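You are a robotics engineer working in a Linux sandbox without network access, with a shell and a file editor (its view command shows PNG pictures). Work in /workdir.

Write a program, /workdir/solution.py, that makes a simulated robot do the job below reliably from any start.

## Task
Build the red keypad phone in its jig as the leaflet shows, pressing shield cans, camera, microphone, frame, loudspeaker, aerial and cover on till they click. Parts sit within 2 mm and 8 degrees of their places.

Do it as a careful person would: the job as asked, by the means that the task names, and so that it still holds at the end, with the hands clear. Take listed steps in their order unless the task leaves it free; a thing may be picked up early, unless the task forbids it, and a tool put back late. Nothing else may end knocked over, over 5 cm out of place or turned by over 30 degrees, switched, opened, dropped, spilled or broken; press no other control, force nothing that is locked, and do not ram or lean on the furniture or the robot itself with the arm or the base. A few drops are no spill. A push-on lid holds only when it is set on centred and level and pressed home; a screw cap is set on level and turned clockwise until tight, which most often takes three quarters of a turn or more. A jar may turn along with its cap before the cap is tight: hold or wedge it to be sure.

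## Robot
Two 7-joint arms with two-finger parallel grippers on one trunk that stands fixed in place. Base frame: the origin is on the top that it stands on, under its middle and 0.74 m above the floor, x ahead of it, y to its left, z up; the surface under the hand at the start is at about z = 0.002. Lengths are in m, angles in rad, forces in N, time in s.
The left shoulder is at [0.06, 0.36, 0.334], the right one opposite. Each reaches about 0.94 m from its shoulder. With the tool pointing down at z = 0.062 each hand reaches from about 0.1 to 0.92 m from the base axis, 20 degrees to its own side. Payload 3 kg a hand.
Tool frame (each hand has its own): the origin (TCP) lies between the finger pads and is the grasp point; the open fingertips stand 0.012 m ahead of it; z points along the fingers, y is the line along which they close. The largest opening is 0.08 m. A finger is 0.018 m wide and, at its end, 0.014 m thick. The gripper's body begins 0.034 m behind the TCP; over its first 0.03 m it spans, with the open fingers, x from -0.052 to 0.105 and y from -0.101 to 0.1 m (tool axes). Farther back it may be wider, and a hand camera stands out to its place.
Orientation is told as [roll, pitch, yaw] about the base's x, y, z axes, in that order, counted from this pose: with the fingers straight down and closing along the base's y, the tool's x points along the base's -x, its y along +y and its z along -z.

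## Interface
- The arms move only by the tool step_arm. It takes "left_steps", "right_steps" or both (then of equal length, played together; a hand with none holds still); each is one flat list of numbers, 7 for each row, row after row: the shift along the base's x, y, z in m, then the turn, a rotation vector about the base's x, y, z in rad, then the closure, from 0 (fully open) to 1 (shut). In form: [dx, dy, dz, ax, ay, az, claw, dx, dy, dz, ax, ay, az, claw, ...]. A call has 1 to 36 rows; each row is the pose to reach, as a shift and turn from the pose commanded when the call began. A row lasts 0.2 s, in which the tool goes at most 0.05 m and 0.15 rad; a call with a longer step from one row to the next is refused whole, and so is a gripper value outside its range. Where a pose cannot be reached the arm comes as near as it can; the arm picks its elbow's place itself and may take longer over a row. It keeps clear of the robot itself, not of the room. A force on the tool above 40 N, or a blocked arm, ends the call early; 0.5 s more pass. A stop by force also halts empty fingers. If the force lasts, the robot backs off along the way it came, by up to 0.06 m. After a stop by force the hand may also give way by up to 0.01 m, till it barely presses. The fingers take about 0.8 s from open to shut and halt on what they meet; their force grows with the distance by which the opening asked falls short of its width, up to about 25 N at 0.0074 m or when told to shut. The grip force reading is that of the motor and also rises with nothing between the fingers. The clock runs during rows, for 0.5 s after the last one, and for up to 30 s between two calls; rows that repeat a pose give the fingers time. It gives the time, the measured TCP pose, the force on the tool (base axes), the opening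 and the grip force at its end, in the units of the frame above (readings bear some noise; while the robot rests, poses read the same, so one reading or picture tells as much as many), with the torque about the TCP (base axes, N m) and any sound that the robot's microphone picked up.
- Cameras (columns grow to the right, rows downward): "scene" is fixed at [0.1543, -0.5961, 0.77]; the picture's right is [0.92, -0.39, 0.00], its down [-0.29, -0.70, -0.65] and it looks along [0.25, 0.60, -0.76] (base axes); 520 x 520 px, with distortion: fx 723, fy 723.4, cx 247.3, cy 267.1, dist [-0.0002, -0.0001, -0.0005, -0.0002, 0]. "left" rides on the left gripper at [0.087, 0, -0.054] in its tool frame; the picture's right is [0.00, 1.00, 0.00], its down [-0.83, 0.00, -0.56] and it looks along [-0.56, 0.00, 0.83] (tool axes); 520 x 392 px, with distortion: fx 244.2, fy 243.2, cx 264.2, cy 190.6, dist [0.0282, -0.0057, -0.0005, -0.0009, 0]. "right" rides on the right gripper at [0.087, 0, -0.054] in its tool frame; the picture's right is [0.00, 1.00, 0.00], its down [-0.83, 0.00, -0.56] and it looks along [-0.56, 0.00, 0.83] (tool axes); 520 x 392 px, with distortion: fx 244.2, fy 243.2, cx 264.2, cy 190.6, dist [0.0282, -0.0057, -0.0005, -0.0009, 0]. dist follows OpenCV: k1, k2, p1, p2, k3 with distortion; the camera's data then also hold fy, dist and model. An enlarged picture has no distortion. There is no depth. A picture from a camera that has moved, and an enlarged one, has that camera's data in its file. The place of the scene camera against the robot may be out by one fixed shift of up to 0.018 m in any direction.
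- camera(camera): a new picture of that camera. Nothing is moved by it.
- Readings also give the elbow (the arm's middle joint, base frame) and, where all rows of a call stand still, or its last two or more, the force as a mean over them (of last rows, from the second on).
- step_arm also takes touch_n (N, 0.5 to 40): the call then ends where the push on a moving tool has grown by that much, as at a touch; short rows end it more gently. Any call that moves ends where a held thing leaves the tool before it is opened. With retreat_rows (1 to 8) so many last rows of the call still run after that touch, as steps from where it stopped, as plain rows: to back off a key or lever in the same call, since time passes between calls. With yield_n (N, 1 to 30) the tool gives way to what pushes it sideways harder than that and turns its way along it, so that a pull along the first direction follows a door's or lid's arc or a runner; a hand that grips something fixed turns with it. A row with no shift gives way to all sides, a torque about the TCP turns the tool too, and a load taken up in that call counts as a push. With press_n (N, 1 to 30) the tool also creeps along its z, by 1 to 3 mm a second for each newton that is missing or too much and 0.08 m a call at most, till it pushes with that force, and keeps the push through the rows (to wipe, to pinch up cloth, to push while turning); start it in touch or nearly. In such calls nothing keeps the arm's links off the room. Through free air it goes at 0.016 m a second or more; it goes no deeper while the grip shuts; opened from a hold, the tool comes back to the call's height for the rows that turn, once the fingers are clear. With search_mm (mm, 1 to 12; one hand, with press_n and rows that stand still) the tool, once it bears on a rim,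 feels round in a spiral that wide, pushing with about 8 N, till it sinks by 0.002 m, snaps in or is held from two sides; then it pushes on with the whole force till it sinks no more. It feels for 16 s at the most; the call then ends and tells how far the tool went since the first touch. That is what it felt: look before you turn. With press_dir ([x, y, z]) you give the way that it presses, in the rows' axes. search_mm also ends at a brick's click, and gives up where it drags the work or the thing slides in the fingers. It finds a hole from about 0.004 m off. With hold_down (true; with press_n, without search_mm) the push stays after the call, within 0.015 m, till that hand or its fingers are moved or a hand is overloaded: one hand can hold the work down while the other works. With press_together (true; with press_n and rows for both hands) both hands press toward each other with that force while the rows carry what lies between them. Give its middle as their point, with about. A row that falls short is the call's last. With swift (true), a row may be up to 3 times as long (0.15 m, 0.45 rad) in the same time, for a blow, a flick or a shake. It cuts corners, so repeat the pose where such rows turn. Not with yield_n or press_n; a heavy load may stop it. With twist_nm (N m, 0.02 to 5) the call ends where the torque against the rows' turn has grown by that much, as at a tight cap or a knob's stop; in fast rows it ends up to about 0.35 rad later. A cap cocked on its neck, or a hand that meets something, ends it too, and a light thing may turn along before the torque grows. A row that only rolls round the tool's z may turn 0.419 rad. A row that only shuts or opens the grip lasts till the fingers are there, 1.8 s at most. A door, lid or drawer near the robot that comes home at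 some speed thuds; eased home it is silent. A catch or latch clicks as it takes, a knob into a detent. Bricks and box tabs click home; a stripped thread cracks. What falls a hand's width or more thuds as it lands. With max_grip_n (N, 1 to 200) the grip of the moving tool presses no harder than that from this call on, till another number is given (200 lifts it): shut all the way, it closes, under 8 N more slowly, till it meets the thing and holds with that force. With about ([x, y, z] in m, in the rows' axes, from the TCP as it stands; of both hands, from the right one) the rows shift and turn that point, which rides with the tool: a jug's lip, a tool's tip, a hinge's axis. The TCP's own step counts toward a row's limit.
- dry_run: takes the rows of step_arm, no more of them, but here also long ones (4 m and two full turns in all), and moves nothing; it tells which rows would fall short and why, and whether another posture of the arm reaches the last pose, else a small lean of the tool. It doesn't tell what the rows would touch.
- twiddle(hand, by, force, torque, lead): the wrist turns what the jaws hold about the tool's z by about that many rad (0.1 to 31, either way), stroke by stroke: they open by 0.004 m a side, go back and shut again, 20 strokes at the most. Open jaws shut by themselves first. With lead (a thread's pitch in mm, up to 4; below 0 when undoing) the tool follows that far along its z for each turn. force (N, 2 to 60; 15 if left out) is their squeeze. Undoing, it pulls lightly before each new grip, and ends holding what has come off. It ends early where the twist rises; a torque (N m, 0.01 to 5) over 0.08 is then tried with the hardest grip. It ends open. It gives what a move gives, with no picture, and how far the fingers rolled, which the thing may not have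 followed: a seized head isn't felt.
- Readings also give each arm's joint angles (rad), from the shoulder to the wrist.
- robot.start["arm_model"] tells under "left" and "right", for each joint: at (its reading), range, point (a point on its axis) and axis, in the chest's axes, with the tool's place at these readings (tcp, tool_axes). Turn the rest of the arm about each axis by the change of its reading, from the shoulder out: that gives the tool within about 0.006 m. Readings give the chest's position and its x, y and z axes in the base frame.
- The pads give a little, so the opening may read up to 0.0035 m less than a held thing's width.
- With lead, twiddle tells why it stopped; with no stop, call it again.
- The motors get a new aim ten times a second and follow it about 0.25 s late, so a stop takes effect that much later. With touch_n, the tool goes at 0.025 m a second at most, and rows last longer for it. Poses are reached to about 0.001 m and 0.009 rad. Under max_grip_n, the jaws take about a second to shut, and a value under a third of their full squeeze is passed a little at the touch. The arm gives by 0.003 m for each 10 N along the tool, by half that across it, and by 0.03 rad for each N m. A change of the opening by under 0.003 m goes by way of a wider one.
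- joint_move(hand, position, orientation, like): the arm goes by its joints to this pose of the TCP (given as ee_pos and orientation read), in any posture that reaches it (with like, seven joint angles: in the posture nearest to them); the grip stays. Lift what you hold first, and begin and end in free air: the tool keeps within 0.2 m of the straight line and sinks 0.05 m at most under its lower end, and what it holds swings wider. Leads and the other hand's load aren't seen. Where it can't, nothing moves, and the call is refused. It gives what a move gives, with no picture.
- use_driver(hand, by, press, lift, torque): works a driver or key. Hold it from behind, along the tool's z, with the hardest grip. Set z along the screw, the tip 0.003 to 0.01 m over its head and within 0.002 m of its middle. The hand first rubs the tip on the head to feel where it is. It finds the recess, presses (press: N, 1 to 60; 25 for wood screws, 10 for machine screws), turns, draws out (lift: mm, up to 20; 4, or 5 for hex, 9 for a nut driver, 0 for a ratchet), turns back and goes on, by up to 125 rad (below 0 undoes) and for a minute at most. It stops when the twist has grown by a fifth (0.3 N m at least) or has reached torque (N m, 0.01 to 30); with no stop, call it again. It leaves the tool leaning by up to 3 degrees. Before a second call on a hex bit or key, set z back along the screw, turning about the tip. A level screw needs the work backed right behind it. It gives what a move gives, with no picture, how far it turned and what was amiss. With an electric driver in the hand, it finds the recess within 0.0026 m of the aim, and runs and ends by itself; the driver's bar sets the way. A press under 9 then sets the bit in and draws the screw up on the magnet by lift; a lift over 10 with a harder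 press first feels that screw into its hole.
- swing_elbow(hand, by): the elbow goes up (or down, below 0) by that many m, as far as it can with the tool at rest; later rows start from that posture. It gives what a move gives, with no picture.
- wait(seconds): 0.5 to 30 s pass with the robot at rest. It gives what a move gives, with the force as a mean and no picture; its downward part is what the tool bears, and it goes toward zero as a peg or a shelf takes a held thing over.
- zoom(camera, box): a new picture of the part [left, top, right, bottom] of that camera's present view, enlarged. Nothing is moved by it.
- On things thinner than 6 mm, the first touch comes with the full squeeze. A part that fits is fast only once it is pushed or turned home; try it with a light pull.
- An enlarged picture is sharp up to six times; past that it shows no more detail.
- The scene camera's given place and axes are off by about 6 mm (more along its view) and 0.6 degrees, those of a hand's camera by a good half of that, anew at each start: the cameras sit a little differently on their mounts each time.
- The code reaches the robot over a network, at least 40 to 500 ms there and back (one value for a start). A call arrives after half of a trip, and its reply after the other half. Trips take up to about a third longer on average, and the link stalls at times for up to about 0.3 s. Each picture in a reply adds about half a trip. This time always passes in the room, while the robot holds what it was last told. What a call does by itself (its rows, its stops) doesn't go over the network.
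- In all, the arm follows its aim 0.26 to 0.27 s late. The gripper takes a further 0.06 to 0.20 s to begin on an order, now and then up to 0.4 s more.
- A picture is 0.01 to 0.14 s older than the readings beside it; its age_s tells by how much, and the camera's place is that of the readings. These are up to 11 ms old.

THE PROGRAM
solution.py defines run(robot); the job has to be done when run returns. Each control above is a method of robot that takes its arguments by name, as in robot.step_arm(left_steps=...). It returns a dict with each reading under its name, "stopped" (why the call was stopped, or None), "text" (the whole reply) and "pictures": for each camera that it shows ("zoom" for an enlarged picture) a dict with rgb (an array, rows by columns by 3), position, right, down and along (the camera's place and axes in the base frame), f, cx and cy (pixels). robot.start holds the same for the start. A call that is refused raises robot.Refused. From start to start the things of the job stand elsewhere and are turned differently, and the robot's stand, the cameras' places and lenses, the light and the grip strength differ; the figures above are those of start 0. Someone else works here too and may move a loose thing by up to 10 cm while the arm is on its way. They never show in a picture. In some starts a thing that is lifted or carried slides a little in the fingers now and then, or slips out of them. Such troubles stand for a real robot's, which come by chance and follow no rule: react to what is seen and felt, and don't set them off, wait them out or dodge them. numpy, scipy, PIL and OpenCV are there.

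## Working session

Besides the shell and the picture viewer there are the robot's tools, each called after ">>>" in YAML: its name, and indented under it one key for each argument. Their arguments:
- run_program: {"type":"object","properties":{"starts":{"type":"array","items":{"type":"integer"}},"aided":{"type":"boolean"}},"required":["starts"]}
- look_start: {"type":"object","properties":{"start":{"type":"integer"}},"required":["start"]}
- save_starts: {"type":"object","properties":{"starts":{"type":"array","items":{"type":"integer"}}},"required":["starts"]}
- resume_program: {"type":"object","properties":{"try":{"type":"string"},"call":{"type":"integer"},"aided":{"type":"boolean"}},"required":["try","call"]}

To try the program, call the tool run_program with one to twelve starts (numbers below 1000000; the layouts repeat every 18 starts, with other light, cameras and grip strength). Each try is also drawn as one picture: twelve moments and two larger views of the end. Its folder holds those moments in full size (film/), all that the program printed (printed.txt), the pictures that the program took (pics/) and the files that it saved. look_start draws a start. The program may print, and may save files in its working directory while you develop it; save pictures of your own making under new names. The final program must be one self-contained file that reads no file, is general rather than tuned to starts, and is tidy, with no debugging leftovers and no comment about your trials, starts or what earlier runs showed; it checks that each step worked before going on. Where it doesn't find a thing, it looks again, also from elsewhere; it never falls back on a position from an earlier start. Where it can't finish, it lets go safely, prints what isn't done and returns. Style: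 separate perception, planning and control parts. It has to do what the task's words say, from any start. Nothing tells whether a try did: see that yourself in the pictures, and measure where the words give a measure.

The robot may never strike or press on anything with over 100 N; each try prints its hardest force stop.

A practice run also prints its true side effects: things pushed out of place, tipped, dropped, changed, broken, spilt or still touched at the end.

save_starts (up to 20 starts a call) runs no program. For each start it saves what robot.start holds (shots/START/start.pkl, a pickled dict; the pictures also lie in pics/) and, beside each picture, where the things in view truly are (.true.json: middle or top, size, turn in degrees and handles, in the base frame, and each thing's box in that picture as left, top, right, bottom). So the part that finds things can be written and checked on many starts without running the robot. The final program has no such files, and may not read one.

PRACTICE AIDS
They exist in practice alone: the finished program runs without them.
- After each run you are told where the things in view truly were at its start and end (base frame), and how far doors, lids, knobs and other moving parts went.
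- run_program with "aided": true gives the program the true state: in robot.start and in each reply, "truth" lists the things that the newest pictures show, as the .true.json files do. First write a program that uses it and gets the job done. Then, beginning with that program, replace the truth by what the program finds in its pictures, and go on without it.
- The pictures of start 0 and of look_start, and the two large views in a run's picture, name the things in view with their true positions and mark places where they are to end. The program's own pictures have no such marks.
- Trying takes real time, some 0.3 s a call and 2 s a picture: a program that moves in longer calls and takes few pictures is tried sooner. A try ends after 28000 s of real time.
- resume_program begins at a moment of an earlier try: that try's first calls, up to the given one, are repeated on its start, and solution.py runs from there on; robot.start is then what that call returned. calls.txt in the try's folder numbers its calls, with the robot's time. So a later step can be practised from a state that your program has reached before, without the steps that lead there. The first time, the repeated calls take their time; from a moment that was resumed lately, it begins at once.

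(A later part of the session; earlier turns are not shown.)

```bash
cd /workdir && sed -n 620,1180p solution.py
```

```text
LEVEL = np.array([50, 50, 1e-3, 1e-5, 1e-5, 1.0])  # how far a fit may go: shift along and turn about x, y, z
UPRIGHT = np.array([50, 50, 50, 1e-5, 1e-5, 1.0])
FREE = np.array([50, 50, 50, 1.0, 1.0, 1.0])
KNOWN = np.array([1.5, 1.5, 0.25, 1e-5, 1e-5, 1.0])


class Trace:
    """The strength of the picture's edges along short lines across a model's visible edges."""

    HALF = 14
    FAINT = 0.025

    def __init__(self, model, T, view, reach, cover=()):
        eye = view.camera[:3, 3]
        points = apply(T, model.points)
        seen = view.sees(points) & ~model.hides(model.points, apply(inverse(T), eye))
        for other, place in cover:
            seen &= ~other.hides(apply(inverse(place), points), apply(inverse(place), eye))
        self.view, self.index, points = view, np.flatnonzero(seen), points[seen]
        self.pixels = view.project(points)
        outward = model.normals[seen] @ T[:3, :3].T
        along = unit(view.project(points + 0.1 * np.cross(T[:3, 2], outward)) - self.pixels)
        self.across = along[:, ::-1] * [1, -1]
        self.across *= np.sign(np.sum(self.across * (view.project(points + 0.1 * outward) - self.pixels), 1))[:, None]
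        self.pixel_size = view.pixel_size(T[:3, 3])
        self.step = max(0.7, reach / self.pixel_size / (self.HALF - 3))
        self.offsets = np.arange(-self.HALF, self.HALF + 1) * self.step
        local = apply(inverse(view.camera), points)
        slope = np.c_[self.across * view.focal, -np.sum(self.across * (self.pixels - view.centre), 1)] / local[:, 2:]
        slope = slope @ view.camera[:3, :3].T
        self.jacobian = np.c_[slope, np.cross(points - T[:3, 3], slope)]
        self.strength = np.zeros((len(points), len(self.offsets)))
        if len(points):
            lines = self.pixels[:, None] + self.across[:, None] * self.offsets[:, None]
            sideways = np.array([-1.5, 0, 1.5])[:, None, None, None] * self.step * along[:, None]
            taps = view.sample((lines + sideways).reshape(-1, len(self.offsets), 2), 0.5 * self.step)
            gradient = gaussian_filter1d(taps.reshape(3, *lines.shape[:2], 3).mean(0), 1.0, axis=1, order=1)
            contrast = model.contrasts[seen][:, None]
            signed = np.maximum(-np.sum(gradient * contrast, -1), 0)
            self.strength = np.where(contrast.any(-1), signed, np.linalg.norm(gradient, axis=-1))

    def peaks(self):
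        """Per line, 0 to 1 at each local peak of the edge strength, and 0 elsewhere."""
        s = self.strength
        peak = (s >= np.roll(s, 1, 1)) & (s > np.roll(s, -1, 1))
        peak[:, [0, -1]] = False
        return peak * s**2 / (s**2 + self.FAINT**2) * np.sqrt(s / (s.max(1, keepdims=True, initial=0) + 1e-9))

    def nearest(self, window):
        """Per line, the offset in pixels and the weight of the best edge within about the window."""
        spread = max(window / self.pixel_size, 1.5)
        merit = self.peaks() * np.exp(-0.5 * (self.offsets / spread) ** 2)
        rows, best = np.arange(len(merit)), np.clip(merit.argmax(1), 1, 2 * self.HALF - 1)
        before, here, after = (self.strength[rows, best + k] for k in (-1, 0, 1))
        between_steps = np.clip((before - after) / (2 * (before - 2 * here + after) - 1e-9), -0.5, 0.5)
        return self.offsets[best] + between_steps * self.step, merit[rows, best]


def moved(T, change):
    """T shifted and turned about its own origin, in base axes."""
    out = pose(turn=change[3:]) @ T
    out[:3, 3] = T[:3, 3] + change[:3]
    return out


def sweep(model, T, views, reach, cover=()):
    """The best pose on a grid of shifts and turns within the thing's own plane."""
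    steps = np.linspace(-reach, reach, 11)
    turns = steps * min(1 / model.radius, 0.2 / reach) if model.symmetry else [0.0]
    grid = np.array(list(itertools.product(steps, steps, turns)))
    changes = np.c_[grid[:, :2] @ T[:3, :2].T, grid[:, 2:] * T[:3, 2]]
    score = -1e-3 * np.linalg.norm(grid, axis=1)
    for view in views:
        trace = Trace(model, T, view, 1.3 * reach, cover)
        merit = gaussian_filter1d(trace.peaks(), 1.2, axis=1, mode="constant")
        cells = np.round(changes @ trace.jacobian.T / trace.step).astype(int) + trace.HALF
        score += merit[np.arange(len(merit)), np.clip(cells, 0, 2 * trace.HALF)].sum(1)
    return moved(T, changes[score.argmax()])


@dataclass
class Fit:
    pose: np.ndarray
    support: float  # share of the visible edges that the pictures show
    likeness: float  # share of the visible faces that have their colour
    visible: float  # share of the edges in view
    marks: float  # share of the visible edges between colours that the pictures show

    @property
    def score(self):
        return self.support * self.likeness

    @property
    def evidence(self):
        """For telling a part's sides apart: a plain side fits any outline, so it is the marks that decide."""
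        return self.score * (0.5 + self.marks)


def fit(model, T, views, reach=3.0, freedom=LEVEL, cover=(), axes=np.eye(4)):
    """Refines a pose that is out by up to about reach. The freedom is given along the axes."""
    start, spin = T, np.kron(np.eye(2), axes[:3, :3])
    stiffness = spin @ np.diag((freedom * [1, 1, 1, 1, 1, 1 if model.symmetry else 1e-3]) ** -2) @ spin.T
    while reach > 0.7:
        T = sweep(model, T, views, reach, cover)
        reach /= 3
    for window in (0.7, 0.5, 0.35, 0.25):
        rows, targets, weights, marks = [], [], [], []
        for view in views:
            trace = Trace(model, T, view, 2.5 * window, cover)
            offsets, merit = trace.nearest(window)
            noise = max(0.25, 0.8 * trace.pixel_size) / trace.pixel_size
            rows.append(trace.jacobian / noise), targets.append(offsets / noise), weights.append(merit)
            marks += list(merit[model.contrasts[trace.index].any(1)])
        rows, targets, weights = np.vstack(rows), np.concatenate(targets), np.concatenate(weights)
        gone = np.r_[T[:3, 3] - start[:3, 3], rotvec(T @ inverse(start))]
        change = np.zeros(6)
        for _ in range(4):
            w = weights / (1 + (targets - rows @ change) ** 2) / 4
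            change = np.linalg.solve(rows.T * w @ rows + stiffness, rows.T * w @ targets - stiffness @ gone)
        T = moved(T, change)
    visible = len(weights) / len(model.points) / len(views)
    support = float(weights.mean()) if len(weights) else 0.0
    return Fit(T, support, likeness(model, T, views, cover), visible, float(np.mean(marks)) if marks else 0.35)


def colour_match(seen, expected):
    """0 to 1: how alike two log colours are. Brightness counts for little."""
    difference = seen - expected
    brightness = difference.mean(-1)
    tint = difference - brightness[..., None]
    return 1 / (1 + (np.sum(tint**2, -1) / 0.25**2 + brightness**2 / 0.6**2) ** 2 / 4)


def likeness(model, T, views, cover=()):
    matches = []
    points = apply(T, model.face_points)
    for view in views:
        eye = view.camera[:3, 3]
        seen = view.sees(points) & ~model.hides(model.face_points, apply(inverse(T), eye))
        for other, place in cover:
            seen &= ~other.hides(apply(inverse(place), points), apply(inverse(place), eye))
        if seen.any():
            colours = view.sample(view.project(points[seen])[None], 1.0)[0]
            matches.append(colour_match(colours, model.colours[model.face_owners[seen]]))
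    return float(np.concatenate(matches).mean()) if matches else 0.0


def along_sight(T, view, rise):
    """T moved along the line of sight until it is higher by the rise."""
    ray = T[:3, 3] - view.camera[:3, 3]
    return shifted(T, ray * rise / ray[2])


def resolve(model, T, views, cover=(), heights=(0, -4, 4, -8, 8, -12, 12)):
    """The pose from several pictures, given one that suits the first but may be at a wrong height or slope."""
    starts = [along_sight(T, views[0], h) for h in heights if -3 < T[2, 3] + h < 32]
    fits = []
    for start in starts or [T]:
        fits.append(fit(model, fit(model, start, views, 2.0, UPRIGHT, cover).pose, views, 0.7, FREE, cover))
        if fits[-1].support > 0.75:
            break
    return max(fits, key=lambda f: f.score)


def calibrate(model, T, views):
    """Sets the mount and the focal length of the camera by pictures of a thing whose height is known."""
    eye, height = views[0].eye, T[2, 3]

    def place(unknowns):
        eye.mount, eye.focal_gain = NOMINAL_MOUNT @ pose(unknowns[:3], unknowns[3:6]), 1 + unknowns[6]
        return flat(*unknowns[7:9], height, unknowns[9])

    def misses(unknowns):
        there = place(unknowns)
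        out = [w * np.sum(across * (view.project(apply(there, points)) - pixels), 1)
               for view, points, pixels, across, w in edges]
        return np.concatenate([*out, unknowns[:7] / [8, 8, 8, 0.02, 0.02, 0.02, 0.004]])

    unknowns = np.r_[np.zeros(7), T[:2, 3], yaw_of(T)]
    for reach, rises in ((8.0, (0, -2.5, 2.5, -5, 5, -7.5, 7.5)), (2.0, (0, -1.5, 1.5)), (0.7, (0,))):
        edges, T = [], place(unknowns)
        for view in views:
            alone = max((fit(model, along_sight(T, view, rise), [view], reach, UPRIGHT) for rise in rises),
                        key=lambda f: f.support)
            trace = Trace(model, alone.pose, view, 0.7)
            offsets, merit = trace.nearest(0.3)
            pixels = trace.pixels + trace.across * offsets[:, None]
            weight = merit * trace.pixel_size / 0.25 * (alone.support > 0.55)
            edges.append((view, model.points[trace.index], pixels, trace.across, weight))
        unknowns = least_squares(misses, unknowns, loss="soft_l1", x_scale="jac").x
    return fit(model, place(unknowns), views, 0.7)
# ======================================================================================
# Perception: searching for a model anywhere in the pictures from one camera place
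# ======================================================================================


class Sheet:
    """The pictures from one camera place, laid out on a level plane. Rows run along y, columns along x."""

    PLANE = 10.0
    DIRECTIONS = 8

    def __init__(self, views, middle, half_size, cell):
        self.views, self.cell, self.eye = views, cell, views[0].camera[:3, 3]
        self.corner = np.array(middle[:2]) - half_size
        size = np.ceil(2 * np.broadcast_to(half_size, 2) / cell / 8).astype(int) * 8
        self.image, self.valid = np.zeros((*size[::-1], 3), np.float32), np.zeros(size[::-1], bool)
        corners = np.float32([(0, 0), (size[0], 0), size, (0, size[1])]) / 4 + np.float32(size) * 3 / 8
        coarse = self.ground(np.moveaxis(np.mgrid[3.5:size[1]:8, 3.5:size[0]:8][::-1], 0, -1))
        for view in views:
            seen = np.kron(view.sees(coarse, margin=6), np.ones((8, 8), bool))
            warp = cv2.getPerspectiveTransform(corners, np.float32(view.project(self.ground(corners))))
            self.image[seen] = cv2.warpPerspective(view.image, warp, tuple(map(int, size)), borderMode=cv2.BORDER_REPLICATE,
                                                   flags=cv2.INTER_LINEAR | cv2.WARP_INVERSE_MAP)[seen]
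            self.valid |= seen
        self.levels = {}

    def ground(self, cells):
        xy = self.corner + cells * self.cell
        return np.concatenate([xy, np.full((*xy.shape[:-1], 1), self.PLANE)], axis=-1)

    def level(self, shrink):
        """The sheet at a coarser scale, and per direction how clear an edge lies at or next to each cell."""
        if shrink not in self.levels:
            image = cv2.resize(self.image, None, fx=1 / shrink, fy=1 / shrink, interpolation=cv2.INTER_AREA)
            valid = cv2.erode(np.uint8(self.valid[::shrink, ::shrink]), np.ones((3, 3)))
            gx, gy = (cv2.Sobel(image, cv2.CV_32F, k, 1 - k, scale=1 / 8) for k in (1, 0))
            xx, xy, yy = ((a * b).sum(-1) for a, b in ((gx, gx), (gx, gy), (gy, gy)))
            edges = []
            for angle in np.arange(self.DIRECTIONS) * 2 * np.pi / self.DIRECTIONS:
                along = (xx - yy) * np.float32(np.cos(angle)) + 2 * xy * np.float32(np.sin(angle))
                edge = np.maximum(along / (xx + yy + 0.045**2), 0) * valid
                edges.append(np.uint8(40 * edge + 60 * cv2.dilate(edge, np.ones((3, 3)))))
            self.levels[shrink] = image, valid, edges
        return self.levels[shrink]

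    def maps(self, model, cells_per_radius):
        """The scale that suits the model, and at that scale the maps of edges and of the model's colours."""
        shrink = int(np.clip(2 ** np.round(np.log2(model.radius / cells_per_radius / self.cell)), 1, 8))
        image, valid, edges = self.level(shrink)
        return shrink, edges, [np.uint8(100 * colour_match(image, shade) * valid) for shade in model.template[3]]

    def direction(self, normals):
        angles = np.arctan2(normals[..., 1], normals[..., 0])
        return np.round(angles / np.pi * self.DIRECTIONS).astype(int) % self.DIRECTIONS

    def search(self, model, rest, count):
        """The likeliest level poses of a thing whose underside is at about the height rest, with their scores."""
        shrink, edges, faces = self.maps(model, 22)
        rows, columns = edges[0].shape
        top = rest + model.patches[0].z
        scale = (self.eye[2] - self.PLANE) / (self.eye[2] - top) / self.cell / shrink
        pad = int(model.radius * scale) + 2
        edges, faces = ([np.pad(m, pad).astype(np.uint16) for m in maps] for maps in (edges, faces))
        points, normals, spots, _, shade_of = model.template

        def total(maps, which, offsets):
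            sums = np.zeros((rows, columns), np.uint16)
            for k, (x, y) in zip(which, np.round(offsets[:, :2] * scale).astype(int) + pad):
                sums += maps[k][y:y + rows, x:x + columns]
            return sums.astype(np.float32) / (100 * len(which))

        period = 2 * np.pi / model.symmetry if model.symmetry else 1e-3
        best, yaws = np.zeros((2, rows, columns), np.float32)
        for yaw in np.linspace(0, period, int(period * model.radius * scale / 2.2) + 1, endpoint=False):
            turn = flat(0, 0, 0, yaw)
            score = total(edges, self.direction(apply(turn, normals)), apply(turn, points))
            score *= total(faces, shade_of, apply(turn, spots))
            yaws[score > best] = yaw
            np.maximum(best, score, out=best)
        found = []
        for _ in range(count):
            row, column = np.unravel_index(best.argmax(), best.shape)
            ray = self.ground(np.array([column, row]) * shrink + (shrink - 1) / 2) - self.eye
            middle = self.eye + ray * (top - self.eye[2]) / ray[2]
            found.append((float(best[row, column]), flat(*middle[:2], rest, yaws[row, column])))
            cv2.circle(best, (int(column), int(row)), int(0.6 * model.radius * scale) + 1, 0, -1)
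        return found

    def rate(self, model, maps, turns, places):
        """Scores for many poses, given as rotation matrices (n, 3, 3) and positions (n, 3)."""
        shrink, edges, faces = maps
        points, normals, spots, _, shade_of = model.template

        def cells(local):
            rays = local @ turns.transpose(0, 2, 1) + (places - self.eye)[:, None]
            xy = self.eye[:2] + rays[..., :2] * (self.PLANE - self.eye[2]) / rays[..., 2:]
            return ((xy - self.corner) / self.cell + 0.5) / shrink

        def mean(layers, which, at):
            at = np.clip(at.astype(int), 0, np.array(layers[0].shape[::-1]) - 1)
            return np.array(layers)[which, at[..., 1], at[..., 0]].mean(1) / 100

        at = cells(points)
        along = cells(points + np.cross(UP, normals)) - at
        return mean(edges, self.direction(along[..., ::-1] * [1, -1]), at) * mean(faces, shade_of, cells(spots))


def close_sheet(view, model, T, spare):
    """A sheet of one picture, round a thing at T."""
    eye = view.camera[:3, 3]
    stretch = (eye[2] - Sheet.PLANE) / (eye[2] - T[2, 3] - model.size[2])
    return Sheet([view], eye + stretch * (T[:3, 3] - eye), stretch * (model.radius + spare), model.radius / 44)


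def hunt(model, T, views, cover=()):
    """The pose of a thing that may lie aslant near T, by trying many poses and narrowing down on the best."""
    random = np.random.default_rng(0)
    sheets = [close_sheet(view, model, T, 25) for view in views]
    ray = T[:3, 3] - sheets[0].eye
    spread = np.array([1.0, 1.0, 6.0, 0.35, 0.35, 0.15])
    guesses = random.normal(0, spread, (6000, 6)) + [0, 0, 3, 0, 0, 0]
    for detail, rounds in ((11, (0.4, 0.3, 0.2)), (22, (0.15, 0.1, 0.06))):
        maps = [sheet.maps(model, detail) for sheet in sheets]
        for share in rounds:
            turns = Rotation.from_rotvec(guesses[:, 3:]).as_matrix() @ T[:3, :3]
            places = T[:3, 3] + guesses[:, :3] + guesses[:, 2:3] * [*ray[:2] / ray[2], 0]
            places += model.size[2] * (T[:3, 2] - turns[:, :, 2])
            score = np.prod([sheet.rate(model, m, turns, places) for sheet, m in zip(sheets, maps)], axis=0)
            best = np.argsort(-score)[:150]
            guesses = np.vstack([guesses[best], np.repeat(guesses[best], 12, 0) + random.normal(0, share * spread, (1800, 6))])
    fits = []
    for i in best[::25]:
        start = pose(places[i])
        start[:3, :3] = turns[i]
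        fits.append(fit(model, fit(model, start, views, 1.0, FREE, cover).pose, views, 0.7, FREE, cover))
    return max(fits, key=lambda f: f.score)


def corner_likeness(model, T, view):
    """How well the corners show the thing's colour; it tells which way a cut corner points."""
    body = model.patches[0]
    pixels = view.project(apply(T, np.c_[0.92 * body.outline, np.full(len(body.outline), body.z)]))
    return float(colour_match(view.sample(pixels[None])[0], model.colours[0]).mean())


def measure(model, T, views, cover=()):
    """The pose of a thing near T from two pictures, the steeper one first."""
    result = resolve(model, T, views, cover)
    if model.symmetry == 1 and model.radius < 20:
        turned = fit(model, result.pose @ flat(0, 0, 0, np.pi), views, 0.7, FREE, cover)
        result = max(result, turned, key=lambda f: f.support + corner_likeness(model, f.pose, views[0]))
    if result.support < 0.65 and model.radius < 20:
        result = max(result, resolve(model, T @ flat(0, 0, 0, np.pi / 2), views, cover), key=lambda f: f.score)
    if result.support < 0.65:
        result = max(result, hunt(model, T, views, cover), key=lambda f: f.score)
    return result


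def laid_flat(model, T, views, levels, cover=()):
    """A pose that is level but for noise, fitted as level, and on one of the levels if it is near that."""
    if tilt_of(T) > max(0.025, 0.7 / model.radius):
        return T
    T = fit(model, levelled(T), views, 0.7, UPRIGHT, cover).pose
    rise = min(np.array(levels) - T[2, 3], key=abs)
    return fit(model, along_sight(T, views[-1], rise), views[-1:], 0.7, LEVEL, cover).pose if abs(rise) < 1 else T


def align(model, T, looks, cover):
    """Fits a thing of known height in the last picture of two looks, and shifts the looks till they agree on it."""
    fits = [fit(model, T, views[-1:], 1.5, LEVEL, cover) for views in looks]
    if any(result.support < 0.5 or result.visible < 0.08 for result in fits):
        return T
    agreed = between(fits[0].pose, fits[1].pose, 0.65)
    for result, views in zip(fits, looks):
        for view in views:
            view.tool = agreed @ inverse(result.pose) @ view.tool
    return agreed


def measure_held(model, view, held):
    """Fits a part in the fingers, in the tool's frame. As they close it may ride up and roll, but hardly slide or twist."""
    freedom = np.array([0.2, 1, 3, 0.2, 0.1, 0.02]) if model.radius < 25 else np.array([3, 3, 3, 0.05, 0.05, 0.1])
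    fits = []
    for rise, reach in ((0, 1.5), (-1.5, 1.5), (1.5, 1.5), (0, 4)):
        fits.append(fit(model, view.tool @ pose((0, 0, rise)) @ held, [view], reach, freedom, axes=view.tool))
        if fits[-1].support > 0.7:
            break
    best = max(fits, key=lambda f: f.support)
    return replace(best, pose=inverse(view.tool) @ best.pose)


# ======================================================================================
# Perception: the bench
# ======================================================================================

TALLEST, LEAFLET_SLOPE = 275.0, 1.38


def is_marking(model, T, view, others):
    """Whether what looks like the thing at T has rather the colours that another one bears there."""
    points = apply(T, model.face_points)
    seen = view.sample(view.project(points)[None], 1.0)[0]
    own = colour_match(seen, model.colours[model.face_owners]).mean()
    for other, place in others:
        labels = other.label_at(apply(inverse(place), points))
        if other.radius > model.radius and np.mean(colour_match(seen, other.colours[labels]) * other.known[labels]) > own + 0.05:
            return True
    return False


def blends_in(model, T, others):
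    """Whether a larger thing has the colours that this one would show at T."""
    for other, place in others:
        labels = other.label_at(apply(inverse(place) @ T, model.face_points))
        alike = colour_match(model.colours[model.face_owners], other.colours[labels]) * other.known[labels]
        if other.radius > model.radius and alike.mean() > 0.5:
            return True
    return False


def sightings(model, sheets, rest, enough=0.6, others=()):
    """The places where the pictures may show the thing, as (score, pose), the likeliest first."""
    found = []
    for sheet in list(sheets):
        for match, T in sheet.search(model, rest, 3):
            views = [view for view in sheet.views if view.sees(model.rim(T)).mean() > 0.1]
            if views and match > 0.25:
                result = fit(model, T, views, 1.5 + model.radius / 20)
                found.append((match * result.score / (1 + 2 * is_marking(model, result.pose, views[0], others)), result.pose))
        if any(score > enough for score, _ in found):
            sheets.insert(0, sheets.pop(sheets.index(sheet)))
            break
    return sorted(found, key=lambda sighting: -sighting[0])


def locate(model, thought, view):
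    """The merit and pose of the best match for a thing that lies a short way at most from where it is thought to."""
    as_thought = fit(model, thought, [view])
    leads = sightings(model, [close_sheet(view, model, thought, 16)], thought[2, 3])
    merit, T = max([(as_thought.score**3, as_thought.pose), *leads], key=lambda lead: lead[0])
    return merit, model.turned_to(T, yaw_of(thought))


def apart(A, B):
    return np.linalg.norm(A[:2, 3] - B[:2, 3])


def is_low(rgb):
    """Nothing tall on the bench is blue or green."""
    return is_green(rgb) | ((rgb[..., 2] > 1.6 * rgb[..., 0]) & (rgb[..., 2] > 60))


def beyond(model, T, points):
    """How far the points lie outside the thing's outline, seen from above; negative inside."""
    local = (points[..., :2] - T[:2, 3]) @ levelled(T)[:2, :2]
    return np.max(np.abs(local) - model.size[:2] / 2, axis=-1)


def covers(model, T, points, margin=0.0):
    return beyond(model, T, points) < margin


def top_of(model, T):
    return T[2, 3] + model.size[2] + model.radius * np.sin(tilt_of(T))


class Ground:
    """Where the mats lie, where they are bare, and what stands tall on them."""

    CELL = 2.5
    CORNER = np.array([0.0, -1000.0])
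    SHAPE = (400, 800)

    def __init__(self, views):
        self.views = views
        xy = np.moveaxis(np.indices(self.SHAPE), 0, -1) * self.CELL + self.CORNER
        self.points = np.dstack([xy, np.full(self.SHAPE, MAT_TOP)])
        self.blue, self.green = (self._large_areas(test) for test in (is_blue, is_green))
        self.blue_mat, self.green_mat = self._hull(self.blue), self._hull(self.green)

    def _large_areas(self, test):
        seen = np.any([view.shows(test, self.points) for view in self.views], axis=0)
        labels, _ = label(binary_opening(seen, iterations=2))
        return (labels > 0) & (np.bincount(labels.ravel())[labels] * self.CELL**2 > 9000)

    def _hull(self, cells):
        hull = np.zeros(self.SHAPE, np.uint8)
        if cells.any():
            cv2.fillConvexPoly(hull, cv2.convexHull(np.int32(np.argwhere(cells)[:, ::-1])), 1)
        return hull > 0

    def cell_of(self, points):
        cells = np.round((points[..., :2] - self.CORNER) / self.CELL).astype(int)
        return tuple(np.moveaxis(np.clip(cells, 0, np.array(self.SHAPE) - 1), -1, 0))

    def height_at(self, points):
        cells = self.cell_of(points)
        return MAT_TOP * (self.blue_mat[cells] | self.green_mat[cells])

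    def tall_things(self, flat_things, where):
        """Heights at the points of all that hides the mats and is not known to be flat."""
        blue_zone, green_zone = (np.maximum.accumulate(mat, axis=0) for mat in (self.blue_mat, self.green_mat))
        green_zone = np.maximum.accumulate(green_zone[:, ::-1], axis=1)[:, ::-1]
        hidden = (blue_zone | green_zone) & ~self.blue & ~self.green
        for model, T in flat_things:
            hidden &= ~covers(model, T, self.points, 6)
        hidden = binary_opening(hidden, iterations=4)
        ahead = np.cumsum(hidden, axis=0)
        depth = (ahead - np.maximum.accumulate(ahead * ~hidden, axis=0)) * self.CELL
        limit = np.where(blue_zone, np.minimum(LEAFLET_SLOPE * depth, TALLEST), TALLEST * hidden)
        heights = limit[self.cell_of(where)]
        for z in np.arange(TALLEST, 20, -15):
            points = np.dstack([where, np.full(heights.shape, z)])
            past = [view.shows(is_low, points) for view in self.views]
            heights[np.any(past, axis=0) & (heights > z)] = z
        return heights


class Bench:
    """What is known of the things on the bench."""

    def __init__(self):
        self.jig, self.trays, self.parts = phone_kit()
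        self.ground = None
        self.stands = []  # the pedestals that the parts have left

    def loose(self):
        return [part for part in self.parts if not part.fitted]

    def things(self, but=()):
        known = [thing for thing in [self.jig, *self.trays, *self.parts] if thing.pose is not None]
        return [(thing.model, thing.pose) for thing in known if thing not in but] + self.stands

    def neighbours(self, part, T):
        """The other parts that may hide some of this one at T."""
        return [(other.model, other.pose) for other in self.parts if other is not part and other.pose is not None
                and apart(other.pose, T) < other.model.radius + part.model.radius + 8]

    def close_to(self, part, T):
        """The stray parts that the fingers may meet when they go for this one at T."""
        return [other for other in self.parts if other is not part and other.pose is not None and not other.placed
                and not self.stands_on_tray(other) and covers(other.model, other.pose, part.model.rim(T), 18).any()]

    def find_jig(self, sheets):
        leads = sightings(self.jig.model, sheets, MAT_TOP)
        if leads and leads[0][0] > 0.4:
            self.jig.pose = self.jig.model.turned_to(leads[0][1], -np.pi / 2)
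        return self.jig.pose is not None

    def credence(self, part, model, T):
        """How far to trust a sighting of the part in this guise. Its other sides are plain, and easily mistaken."""
        if model is part.guises[0]:
            return 1.0
        return 0.0 if blends_in(model, T, self.things(but=[part])) else 0.8

    def find_part(self, part, sheets, least):
        """Takes the best sighting that is at least this good, and tells how good it is. Places that have failed count less."""
        leads = [(score * self.credence(part, model, T), T) for model in part.likely_guises
                 for score, T in sightings(model, sheets, part.rest, others=self.things(but=[part]))]
        leads = [(score / 2 ** sum(apart(T, miss) < 12 for miss in part.misses), T) for score, T in leads if score > least]
        if not leads:
            return 0.0
        scores, poses = zip(*sorted(leads, key=lambda lead: -lead[0]))
        yaw = -np.pi / 2 if part.pose is None else yaw_of(part.pose)
        poses = [T for i, T in enumerate(poses) if all(apart(T, before) > 12 for before in poses[:i])]
        part.pose, *part.leads = [part.model.turned_to(T, yaw) for T in poses[:4]]
        return scores[0]

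    def lead_at(self, part, T, view):
        """The merit and pose of the best match near T, in any guise that the part may have."""
```

```bash
cd /workdir && sed -n 1180,1740p solution.py
```

```text
        """The merit and pose of the best match near T, in any guise that the part may have."""
        leads = [(model, *locate(model, T, view)) for model in part.likely_guises]
        return max(((merit * self.credence(part, model, there), there) for model, merit, there in leads), key=lambda lead: lead[0])

    def guise_at(self, part, T, views):
        """The model that suits the part as it lies near T, and its pose."""
        def rated(model):
            merit, there = locate(model, T, views[0])
            result = measure(model, there, views, self.neighbours(part, T))
            rating = np.sqrt(merit) * result.evidence * corner_likeness(model, result.pose, views[0])
            sunk = depth_in(self.things(but=[part]), self.ground, apply(result.pose, [(0, 0, model.size[2] / 2)])) > 0.5
            if model is not part.guises[0] and (sunk or tilt_of(result.pose) > 0.6 or result.score < 0.55):
                rating = 0.0
            return rating * self.credence(part, model, result.pose), model, there

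        return max(map(rated, part.likely_guises), key=lambda rating: rating[0])[1:]

    def find_trays(self, sheets):
        for tray in self.trays:
            own = [part.pose[:3, 3] for part in self.loose() if part.tray is tray and part.pose is not None]
            leads = [(score * covers(tray.model, T, np.reshape(own, (-1, 3)), -8).sum(), T)
                     for score, T in sightings(tray.model, sheets, MAT_TOP, enough=1.0)]
            score, T = max(leads, key=lambda lead: lead[0], default=(0, None))
            if score > 0.2 * max(len(own), 1):
                tray.pose = tray.model.turned_to(T, -np.pi / 2)

    def take_stock(self, sheets):
        for part in self.parts:
            self.find_part(part, sheets, 0.25)
        self.find_trays(sheets)
        for part in self.parts:
            if part.pose is not None and part.tray and part.tray.pose is not None:
                part.pose = part.model.turned_to(part.pose, yaw_of(part.tray.pose))

    @staticmethod
    def stands_on_tray(part):
        tray = part.tray
        return (tray is not None and tray.pose is not None and abs(part.pose[2, 3] - part.rest) < 2
                and covers(tray.model, tray.pose, part.pose[:3, 3]))

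    def parts_under(self, part):
        return [other for other in self.parts if other is not part and other.pose is not None
                and other.pose[2, 3] < part.pose[2, 3] and covers(other.model, other.pose, part.pose[:3, 3])]

    def move_with_load(self, carrier, T):
        """Notes that a tray or the jig has gone to T, and with it all that lies on it."""
        def moved_on(place):
            return T @ inverse(carrier.pose) @ place if covers(carrier.model, carrier.pose, place[:3, 3]) else place

        self.stands = [(model, moved_on(place)) for model, place in self.stands]
        for part in self.parts:
            part.pose = None if part.pose is None else moved_on(part.pose)
        carrier.pose = T

    def blocker(self, part):
        """A stray part that lies on this one or on the jig."""
        for other in self.parts:
            if other is not part and other.pose is not None and not other.placed and (other.model.radius < 40 or other.tries):
                rim = other.model.rim(other.pose)
                on_part = other.model.radius < part.model.radius and covers(part.model, part.pose, rim, 3).any()
                if on_part or covers(self.jig.model, self.jig.pose, rim, -1).any():
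                    return other
        return None

    def laid_after(self, part):
        return [(other.model, other.place) for other in self.parts[self.parts.index(part) + 1:] if other.placed]

    def shake(self):
        """Notes that the fitted parts that still lie open to view have to be checked again."""
        for part in self.parts:
            if part.fitted:
                depths = depths_in(self.laid_after(part), self.ground, apply(part.pose, part.model.face_points))
                part.shaken = np.mean(depths < 0) > 0.35
        for part in self.parts:
            part.fitted &= not part.shaken

    def measure_hosts(self, part, looks):
        """Fits the parts that carry others anew, as they shift a little under each press."""
        if part.model.radius > 60:
            align(self.jig.model, self.jig.pose, looks, self.neighbours(self.jig, self.jig.pose) + [(part.model, part.place)])
            return
        part.host.pose = align(part.host.model, part.host.pose, looks, self.neighbours(part.host, part.host.pose))
        for other in self.parts:
            if other.fitted and other.model.radius < 60:
                other.pose = other.place
            elif other.fitted and other is not part.host and any(guest.host is other for guest in self.loose()):
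                result = fit(other.model, other.pose, [views[-1] for views in looks], 1.0, LEVEL, self.neighbours(other, other.pose))
                if result.support > 0.5 and result.visible > 0.08 and apart(result.pose, other.place) < 1.5:
                    other.pose = between(other.pose, between(other.place, result.pose, 0.7), 0.6)

    def drop(self, part):
        """Takes a part that was lost in the air to lie on what is under it."""
        T = levelled(part.pose)
        part.pose = at_height(T, np.median(self.heights_under(part, T)))

    def heights_under(self, part, T):
        return depths_in(self.things(but=[part]), self.ground, part.model.rim(T) * [1, 1, 0])


def twist(part):
    return abs(wrap(yaw_of(part.model.turned_to(part.pose, yaw_of(part.place))) - yaw_of(part.place)))


def misfit(part):
    """How far the part's outline lies from its place: sideways, and upward."""
    off = part.model.rim(part.model.turned_to(part.pose, yaw_of(part.place))) - part.model.rim(part.place)
    return np.linalg.norm(off.mean(0)[:2]) + part.model.radius * twist(part) / 2, off[:, 2].max()


def borne_by_catch(part, T):
    """The measured pose T, raised where a part that has yet to click seems to lie deeper than it can."""
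    rise = part.place[2, 3] + CLICK_RISE - T[2, 3]
    caught = part.press and part.face_up and not part.clicked and apart(T, part.place) < 2.5
    return raised(levelled(T), rise) if caught and 0.5 < rise < 3 else T


def would_click_askew(part):
    return part.press and not part.clicked and twist(part) > 0.085 + 0.003 * part.tries


def lies_in_place(part):
    """Whether the part is in its pocket, or, if it has yet to click, in the pocket's mouth."""
    sideways, up = misfit(part)
    if part.press:
        return sideways < (3.0 if part.clicked else 1.7) and up < CLICK_RISE + 1.4 and not would_click_askew(part)
    leeway = 1 + 0.2 * min(part.nudges, 2)
    return max(sideways, up) < 1.2 * leeway and tilt_of(part.pose) < 0.08 * leeway


def lies_near_place(part):
    sideways, up = misfit(part)
    return sideways < 3.5 and up < 5 and not would_click_askew(part)


# ======================================================================================
# Planning: arm kinematics
# ======================================================================================


def turn_about(axis, angle):
    """Rotation matrices (n, 3, 3) about unit axes (n, 3) by angles (n)."""
    K = np.cross(np.eye(3), axis[..., None, :])
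    s, c = np.sin(angle)[..., None, None], np.cos(angle)[..., None, None]
    return np.eye(3) + s * K + (1 - c) * (K @ K)


def angle_about(axis, a, b):
    """Angle about the axis that takes a to b; both stand square to it."""
    return np.arctan2(np.sum(axis * np.cross(a, b), -1), np.sum(a * b, -1))


class Kinematics:
    """Forward and closed-form inverse kinematics of one arm, from the robot's arm model."""

    def __init__(self, model, chest):
        self.at = np.array(model["at"])
        self.limits = np.array(model["range"])
        self.axes = unit(np.array(model["axis"]))
        self.points = apply(chest, 1000 * np.array(model["point"]))
        self.axes = self.axes @ chest[:3, :3].T
        self.tool = np.eye(4)
        self.tool[:3, :3] = Rotation.from_matrix(np.array(model["tool_axes"]).T).as_matrix()
        self.tool[:3, 3] = 1000 * np.array(model["tcp"])
        self.tool = chest @ self.tool
        shoulder, upper, elbow, wrist = self.points[1:5]
        self.shoulder = shoulder
        self.upper_arm, self.forearm = np.linalg.norm(elbow - shoulder), np.linalg.norm(wrist - elbow)
        along = self.tool[:3, 2]
        self.wrist_back = (self.tool[:3, 3] - wrist) @ along
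        aside = self.tool[:3, 3] - wrist - self.wrist_back * along
        self.wrist_aside = np.linalg.norm(aside)
        upper_axis = unit(upper - shoulder)
        fore_axis = self.axes[4] * np.sign(self.axes[4] @ (elbow - wrist))
        self.upper_offset = np.arccos(upper_axis @ unit(elbow - shoulder))
        self.fore_offset = np.arccos(fore_axis @ unit(elbow - wrist))
        plane = np.cross(fore_axis, shoulder - wrist)
        natural = [upper_axis, plane, fore_axis, np.cross(along, aside), along]
        self.signs = [np.sign(a @ b) for a, b in zip(self.axes[2:], natural)]

    def forward(self, q):
        """Joint points (n, 7, 3), joint axes (n, 7, 3) and tool poses (n, 4, 4) for angles (n, 7)."""
        q = np.atleast_2d(q)
        R, t = np.tile(np.eye(3), (len(q), 1, 1)), np.zeros((len(q), 3))
        points, axes = [], []
        for i in range(7):
            points.append(R @ self.points[i] + t)
            axes.append(R @ self.axes[i])
            R = turn_about(axes[i], q[:, i] - self.at[i]) @ R
            t = points[i] - R @ self.points[i]
        tools = np.tile(np.eye(4), (len(q), 1, 1))
        tools[:, :3, :3], tools[:, :3, 3] = R @ self.tool[:3, :3], R @ self.tool[:3, 3] + t
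        return np.stack(points, 1), np.stack(axes, 1), tools

    def postures(self, T, steps=120):
        """All joint angles (n, 7) within the limits that reach T, sampled round the tool's axis."""
        phi = np.tile(np.linspace(0, 2 * np.pi, steps, endpoint=False), 4)[:, None]
        branch = np.tile(np.repeat([1.0, -1.0], steps), 2)[:, None]
        flip = np.repeat([1.0, -1.0], 2 * steps)[:, None]
        along = np.broadcast_to(T[:3, 2], (len(phi), 3))
        aside = np.cos(phi) * T[:3, 0] + np.sin(phi) * T[:3, 1]
        wrist = T[:3, 3] - self.wrist_back * along - self.wrist_aside * aside
        span = np.linalg.norm(self.shoulder - wrist, axis=1, keepdims=True)
        back = (self.shoulder - wrist) / span
        a, b = self.upper_arm, self.forearm
        with np.errstate(invalid="ignore"):
            at_wrist = np.arccos((b * b + span**2 - a * a) / (2 * b * span)) + self.fore_offset
            at_shoulder = np.arccos((a * a + span**2 - b * b) / (2 * a * span)) + self.upper_offset
            u, v = np.sum(back * aside, 1, keepdims=True), np.sum(back * along, 1, keepdims=True)
            lean = np.arctan2(v, u) + branch * np.arccos(np.cos(at_wrist) / np.hypot(u, v))
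        fore = np.cos(lean) * aside + np.sin(lean) * along
        plane = unit(np.cross(fore, back))
        upper = -np.cos(at_shoulder) * back + np.sin(at_shoulder) * np.cross(back, plane)
        wanted = [s * w for s, w in zip(self.signs, [upper, plane, fore, np.cross(along, aside), along])]
        wanted = [flip * unit(np.cross(self.axes[0], upper))] + wanted + [T[:3, 0]]
        held = list(self.axes[1:]) + [self.tool[:3, 0]]
        R, q = np.tile(np.eye(3), (len(phi), 1, 1)), np.zeros((len(phi), 7))
        for i in range(7):
            axis = R @ self.axes[i]
            angle = angle_about(axis, R @ held[i], wanted[i])
            R = turn_about(axis, angle) @ R
            middle = self.limits[i].mean()
            q[:, i] = middle + wrap(self.at[i] + angle - middle)
        return q[self.joint_room(q) > 0]

    def joint_room(self, q):
        """How far the joint nearest to a limit stands from it."""
        return np.minimum(q - self.limits[:, 0], self.limits[:, 1] - q).min(-1)


# ======================================================================================
# Planning: keeping clear. Arms are balls; all clearances are counted beyond a margin.
# ======================================================================================

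TIP = 12.3  # from the TCP to the fingertips
TRAVEL_HEIGHT = 55.0  # of the TCP: the fingertips then clear all that lies flat on the bench
ROOM_MARGIN, SELF_MARGIN = 3.0, 18.0
UPRIGHT_FOREARM = 240.0  # about this far from the shoulder
CLUTTER = 17.0  # the height of things that lie about
HAND_BALLS = np.array([(0, y, -68, 34) for y in (-68, -34, 0, 34, 68)]
                      + [(x, y, -46, 12) for x in (-16, 16) for y in (-89, 89)]
                      + [(92, 0, -65, 21), (95, 11, -52, 9), (95, -11, -52, 9), (55, 0, -88, 20)]
                      + [(-38, 0, -61, 22), (0, -64, -128, 28)]
                      + [(0, 0, -125, 50), (0, 0, -165, 50), (0, 0, -235, 50)])
FINGER_BALLS = np.array([(0, y, z, r) for y in (-44, 0, 44) for z, r in ((-24, 16), (0, 11))])
FINGER_CORNERS = np.array([(x, y, TIP) for x in (-9, 9) for y in (-54, 54)])
NOBODY = np.array([[[0, 0, 1e4, 0]]])


class Room:
    """The walls, and a height map of what stands tall on the bench."""

    CELL = 5.0
    CORNER = np.array([50.0, -800.0, 0.0])
    SHAPE = (150, 360, 76)

    def __init__(self):
        self.ground = np.moveaxis(np.indices(self.SHAPE[:2]), 0, -1) * self.CELL + self.CORNER[:2]
        self.far_wall = self.left_wall = self.heights = self.distances = None
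        self.clutter = np.full(self.SHAPE[:2], CLUTTER)

    def furnish(self, far_wall, left_wall, heights):
        self.far_wall, self.left_wall, self.heights = far_wall, left_wall, heights
        free = np.arange(self.SHAPE[2]) * self.CELL >= heights[..., None]
        self.distances = (distance_transform_edt(free).astype(np.float32) - 0.5) * self.CELL

    def strew(self, things, ground):
        """Notes how low a small ball may come over what lies flat on the bench."""
        self.clutter = np.where(ground.green_mat[ground.cell_of(self.ground)], CLUTTER, ground.height_at(self.ground))
        for model, T in things:
            self.clutter = np.maximum(self.clutter, top_of(model, T) - beyond(model, T, self.ground).clip(0) ** 2 / 40)

    def over_clutter(self, points):
        cells = np.moveaxis((points - self.CORNER)[..., :2] / self.CELL, -1, 0)
        return points[..., 2] - map_coordinates(self.clutter, cells, order=0, mode="nearest")

    def distance(self, points):
        cells = np.moveaxis((points - self.CORNER) / self.CELL, -1, 0)
        things = map_coordinates(self.distances, cells, order=1, mode="nearest")
        return np.minimum(things, np.minimum(self.far_wall - points[..., 0], self.left_wall - points[..., 1]))


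def gaps(a, b):
    """Least distance between two sets of balls (n, k, 4), for each of the n postures."""
    apart = np.linalg.norm(a[:, :, None, :3] - b[:, None, :, :3], axis=-1)
    return (apart - a[:, :, None, 3] - b[:, None, :, 3]).min((1, 2))


def track(first, last, bow, long_way):
    """Tool poses from the first to the last. The line's middle is shifted by the bow; the turn may go the long way round."""
    start, end = (levelled_tool(T) for T in (first, last))
    turn, line = wrap(yaw_of(end @ FINGERS_DOWN) - yaw_of(start @ FINGERS_DOWN)), (end - start)[:3, 3]
    turn -= 2 * np.pi * np.sign(turn) * long_way
    slopes = inverse(start) @ first, inverse(end) @ last
    steps = (np.linalg.norm(line) + 2 * np.linalg.norm(bow)) / 40 + abs(turn) / 0.3 + tilt_of(inverse(slopes[0]) @ slopes[1]) / 0.15
    for share in np.linspace(0, 1, int(steps) + 2):
        yield moved(start, np.r_[share * line + np.sin(np.pi * share) * bow, share * turn * UP]) @ between(*slopes, share)


class Planner:
    """Chooses postures for one arm, and ways between them."""

    def __init__(self, kinematics, room, mast, scene_camera):
        self.kinematics, self.room = kinematics, room
        x, y, top = kinematics.shoulder
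        self.stand = np.array([(x, y, top - depth, 80 if depth >= 200 else 58) for depth in range(0, 330, 40)]
                              + [(*mast[:2], z, 30) for z in range(20, 700, 35)] + [(mast[0] + 50, mast[1], 50, 35)]
                              + [(*scene_camera, 50)])[None]
        self.other = NOBODY
        self.load, self.floor = np.zeros((0, 4)), TRAVEL_HEIGHT
        self.refused = np.full((1, 7), 9.0)  # postures that the robot would not take
        self.missed = []  # tool poses to which the arm did not get
        self.visited = []  # postures that it has come through, the latest first
        self.random = np.random.default_rng(0)

    def carry(self, points=(), floor=TRAVEL_HEIGHT):
        """Takes account of a load, given by points in the tool's frame, and of the height that it needs of the TCP."""
        self.load, self.floor = np.array([(*point, 5) for point in points]).reshape(-1, 4), floor

    def shun(self, q):
        self.refused = np.vstack([self.refused, q])

    def is_open(self, points):
        """Whether nothing tall stands at the points."""
        balls = np.c_[points, np.zeros(len(points))][None]
        return self.room.distance(points).min() > 0 and gaps(balls, self.stand).min() > 0

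    def balls(self, q):
        """Balls (n, k, 4) of the upper arm, of the forearm with the hand, and of the fingers; and the tool poses."""
        points, axes, tools = self.kinematics.forward(q)
        shoulder, upper, elbow, wrist = (points[:, i] for i in (1, 2, 3, 4))

        def ball(centre, radius):
            return np.c_[centre, np.full(len(centre), radius)]

        def carried(local):
            centres = np.einsum("nij,kj->nki", tools[:, :3, :3], local[:, :3]) + tools[:, None, :3, 3]
            return np.dstack([centres, np.tile(local[:, 3], (len(tools), 1))])

        inner = [ball(joint + side * axes[:, i], 62) for joint, i in ((shoulder, 1), (elbow, 3)) for side in (-60, 60)]
        inner += [ball(shoulder + share * (upper - shoulder), 62) for share in (0.4, 0.7)]
        outer = [ball(wrist + share * (elbow - wrist), 60) for share in (0, 0.55, 0.75)]
        outer += [ball(wrist + share * (elbow - wrist) - 72 * axes[:, 5], 52) for share in (0, 0.25)]
        outer = np.concatenate([np.stack(outer, 1), carried(HAND_BALLS)], axis=1)
        return np.stack(inner, 1), outer, carried(np.vstack([FINGER_BALLS, self.load])), tools

    def body(self, q):
        """The balls that the other arm keeps clear of; it gives the shoulder's housings a wide berth."""
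        points, axes, _ = self.kinematics.forward(q)
        housings = [[(*points[0, 1] + side * axes[0, 1] + 30 * UP, 88) for side in (-80, 80)]]
        return np.concatenate([*self.balls(q)[:3], self.stand[:, :9], housings], axis=1) + [0, 0, 0, 10]

    def clearance(self, q):
        """Clearances (n, 2) from the room and from the robot itself, and the tool poses. A tilted hand needs more room."""
        inner, outer, fingers, tools = self.balls(q)
        whole = np.concatenate([inner, outer, fingers], axis=1)
        room = (self.room.distance(whole[..., :3]) - np.where(whole[..., 3] > 40, 1.15, 1) * whole[..., 3]).min(1)
        room -= 40 * np.maximum(np.arccos(np.clip(-tools[:, 2, 2], -1, 1)) - 0.6, 0)
        room = np.minimum(room, (self.room.over_clutter(outer[..., :3]) - outer[..., 3]).min(1))
        hand = np.concatenate([outer[:, 5:], fingers], axis=1)
        own = [gaps(whole[:, 6:], self.stand), gaps(hand, inner[:, [0, 1, 4, 5]]) + 15,
               gaps(inner[:, 2:], self.stand[:, 9:]), gaps(whole, self.other),
               SELF_MARGIN + 100 * (np.abs(np.atleast_2d(q)[:, None] - self.refused).max(-1).min(1) - 0.2)]
        return np.c_[room - ROOM_MARGIN, np.min(own, axis=0) - SELF_MARGIN], tools

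    def postures(self, T):
        """The clear postures that reach T, and how awkward each is."""
        q = self.kinematics.postures(T)
        joint_room = self.kinematics.joint_room(q)
        q, joint_room = q[joint_room > 0.03], joint_room[joint_room > 0.03]
        if not len(q):
            return q, np.zeros(0)
        clear = self.clearance(q)[0]
        snug = (clear - [0, 12]).min(1)
        elbow = self.kinematics.forward(q)[0][:, 3] - self.kinematics.shoulder
        outward = unit((T[:3, 3] - self.kinematics.shoulder) * [1, 1, 0])
        cost = (np.abs(np.cross(outward, elbow)[:, 2]) / 100 + np.maximum(60 - elbow[:, 2], 0) / 50
                + 4 * np.maximum(1 - joint_room / 0.25, 0) ** 2 + 4 * np.maximum(1 - snug / 35, 0) ** 2 + np.maximum(-snug, 0) / 3
                + 0.5 * np.abs(q[:, 4]) + np.maximum(np.abs(q[:, 2]) - 0.8, 0))
        cost += sum(12 for missed in self.missed if np.all(np.abs(missed - T) < [0.15, 0.15, 0.15, 10]))
        return q[clear.min(1) > 0], cost[clear.min(1) > 0]

    def rate(self, poses, then=()):
        """Postures for the first pose from which the others follow by short moves, and the cost of each.

        The cost includes that of the poses to which a load then goes, best without the wrist turning over.
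        """
        q, cost = self.postures(poses[-1])
        for T in poses[-2::-1]:
            if not len(q):
                break
            before, own = self.postures(T)
            step = np.abs(before[:, None] - q).max(-1)
            onward = np.where(step < 0.45, cost + 3 * step, np.inf).min(1)
            q, cost = before[onward < np.inf], ((own + onward) / 2)[onward < np.inf]
        if len(q) and len(then):
            later, own = self.rate(then)
            cost = cost + (own + 2.5 * np.maximum(np.abs(q[:, None, 4] - later[:, 4]) - 1.2, 0)).min(1, initial=np.inf)
        return q, cost

    def effort(self, poses, then=()):
        return self.rate(poses, then)[1].min(initial=np.inf)

    def is_free(self, start, goal, berth):
        """Whether turning the joints evenly keeps clear, stays high, and keeps near the straight line.

        Away from its ends, the way gives the room a berth.
        """
        turn = np.abs(goal - start).max()
        shares = np.linspace(0, 1, int(turn / 0.025) + 3)[:, None]
        clear, tools = self.clearance(start + shares * (goal - start))
        path = tools[:, :3, 3]
        lowest = path[:, 2] + (tools[:, 2, :3] @ (self.load[:, :3] if len(self.load) else FINGER_CORNERS).T).min(1)
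        off_line = np.linalg.norm(path - path[0] - shares * (path[-1] - path[0]), axis=1)
        wanted = np.minimum(clear[0] + 2 * berth * turn * shares, clear[-1] + 2 * berth * turn * (1 - shares))
        return (np.all(clear > np.minimum(wanted, berth) - 1) and off_line.max() < 150
                and path[:, 2].min() > min(path[[0, -1], 2]) - 40 and lowest.min() > min(*lowest[[0, -1]], TRAVEL_HEIGHT - TIP) - 2.5
                and (-tools[:, 2, 2]).min() > min(-tools[0, 2, 2], -tools[-1, 2, 2], 0.8) - 0.1)

    def is_even(self, start, goal):
        """Whether turning the joints evenly keeps the tool's height and slope."""
        shares = np.linspace(0, 1, 7)[:, None]
        levels = self.kinematics.forward(start + shares * (goal - start))[2][:, 2]
        return np.all(np.abs(levels - levels[0] - shares * (levels[-1] - levels[0])) < [0.03, 0.03, 0.03, 7])

    def waypoints(self, start, goal, spread, count):
        """Clear postures scattered round the way between two others, with the fingers down."""
        found = []
        for share in self.random.uniform(-0.2, 1.2, count).clip(0, 1):
            middle = start + share * (goal - start)
            first, there, last = self.kinematics.forward([start, middle, goal])[2]
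            spot = first[:3, 3] + share * (last[:3, 3] - first[:3, 3]) + self.random.normal(0, spread, 3) * [1, 1, 0]
            height = max(spot[2], self.floor + 4) + abs(self.random.normal(0, 1.5 * spread))
            yaw = yaw_of(there @ FINGERS_DOWN) + self.random.normal(0, spread / 100)
            q, cost = self.postures(tool_down(*spot[:2], height, yaw))
            if len(q):
                found += [q[np.argmin(np.linalg.norm(q - near, axis=1) + 0.15 * cost)] for near in (start, middle, goal)]
        return np.unique(np.reshape(found, (-1, 7)), axis=0)

    def route(self, start, goal, berth, spread, count):
        """The shortest free chain of postures to the goal, over scattered waypoints; None where there is none."""
        nodes = np.vstack([start, goal, *self.visited[:count // 2], self.waypoints(start, goal, spread, count)])
        lengths = np.linalg.norm((nodes[:, None] - nodes) * [1, 1, 1, 1, 1, 1, 0.5], axis=-1)
        lengths = 0.4 + lengths + 0.1 * lengths**2
        free = set()
        for _ in range(4 * count + 1):
            total, onward = dijkstra(lengths, indices=1, return_predecessors=True)
            if np.isinf(total[0]):
                return None
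            chain = [0]
            while chain[-1] != 1:
                chain.append(onward[chain[-1]])
            for a, b in zip(chain, chain[1:]):
                if (a, b) not in free and not self.is_free(nodes[a], nodes[b], berth):
                    lengths[a, b] = lengths[b, a] = np.inf
                    break
                free.add((a, b))
            else:
                return list(nodes[chain[1:]])
        return None

    def even_route(self, start, goals, cost, roundabout):
        """A way to the best of the goals on which a load stays low and level; None where there is none.

        A roundabout one may pass where the forearm stands upright, as only there can the wrist turn over.
        """
        first, last = self.kinematics.forward([start, goals[0]])[2]
        middle = ((first + last)[:3, 3] / 2 - self.kinematics.shoulder) * [1, 1, 0]
        bows = [share * unit(middle) - middle for share in (UPRIGHT_FOREARM - 30, UPRIGHT_FOREARM + 20)] + [60 * unit(middle)]
        detours = itertools.product([np.zeros(3), *bows], (False, True)) if roundabout else [(np.zeros(3), False)]
        found = [self.postures(T) for detour in detours for T in track(first, last, *detour)]
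        nodes = np.vstack([start, goals, *(q for q, _ in found)])
        awkward = np.concatenate([[0], cost, *(own for _, own in found)])
        tree = cKDTree(nodes)
        steps = tree.sparse_distance_matrix(tree, 0.38, output_type="coo_matrix")
        steps.data = (steps.data + 0.01) * (1 + np.minimum(awkward[steps.col], 12) / 4)
        total, before = dijkstra(steps, indices=0, return_predecessors=True)
        total = total[1:len(goals) + 1] + 1.5 * cost
        if np.isinf(total.min()):
            return None
        chain = [1 + total.argmin()]
        while chain[-1]:
            chain.append(before[chain[-1]])
        way = [nodes[chain.pop()]]
        while chain:
            onward = (i for i, q in enumerate(nodes[chain]) if self.is_even(way[-1], q)
                      and self.is_free(way[-1], q, 12 * (i < len(chain) - 2)))
            i = next(onward, None)
            if i is None:
                return None
            way.append(nodes[chain[i]])
            del chain[i:]
        return way[1:]

    def way_to(self, start, poses, then=()):
        """Postures that lead to the first of the poses; None where there are none."""
        goals, cost = self.rate(poses, then)
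        if len(self.load) and len(goals):
            for roundabout in (False, True):
                way = self.even_route(start, goals, cost, roundabout)
                if way:
                    return way
        cost = cost + 0.6 * np.linalg.norm(goals - start, axis=1)
        for _ in range(4):
            if not np.isfinite(cost).any():
                break
            goal = goals[cost.argmin()]
            for search in ((20, 0, 0), (20, 25, 8), (20, 70, 25), (10, 25, 10), (0, 100, 70)):
                way = self.route(start, goal, *search)
                if way:
                    return way
            cost[np.abs(goals - goal).max(1) < 0.3] = np.inf
        return None


# ======================================================================================
# Planning: grasps
# ======================================================================================

FULL_OPENING, HALF_FINGER = 80.2, 8.9
SPARE = 5.0  # by which the open fingers are wider than the part
NEAR_BASE = 162.0  # nearer than this to an arm's base, a part is hard to grip
RAKE_RUN_UP = 22.0  # the hand comes in low from this far out, as an arm's base widens higher up
HAUL = 32.0  # how far a tray may be drawn out


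def finger_points(narrow, wide):
    """The undersides of both fingertips, over a range of openings, in the tool's frame."""
    x = np.linspace(-HALF_FINGER, HALF_FINGER, 19)
    y = np.arange(narrow / 2, wide / 2 + 14.2, 0.7)
    x, y = (grid.ravel() for grid in np.meshgrid(x, np.r_[-y, y]))
    return np.c_[x, y, np.full(len(x), TIP)]


def depths_in(things, ground, points):
    """How deep the points lie under the top of the things or the ground; negative where they are clear."""
    depths = ground.height_at(points) - points[:, 2]
    for model, T in things:
        if np.linalg.norm(T[:2, 3] - points[0, :2]) < model.radius + 130:
            local = apply(inverse(T), points)
            depths = np.maximum(depths, model.height_at(local) - local[:, 2])
    return depths


def depth_in(things, ground, points):
    return depths_in(things, ground, points).max()


def backed(T, distance):
    return shifted(T, -distance * T[:3, 2])


def hover(T, height=TRAVEL_HEIGHT):
    return at_height(backed(T, 10), max(height, T[2, 3] + 8))


def carrying_height(things, points, tools):
    """The height of the TCP at which the points, in the frame of each of the tool poses, pass over all things."""
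    top = max(top_of(model, T) for model, T in things)
    return max(top, 18) + 5 - min((points @ T[2, :3]).min() for T in tools)
```

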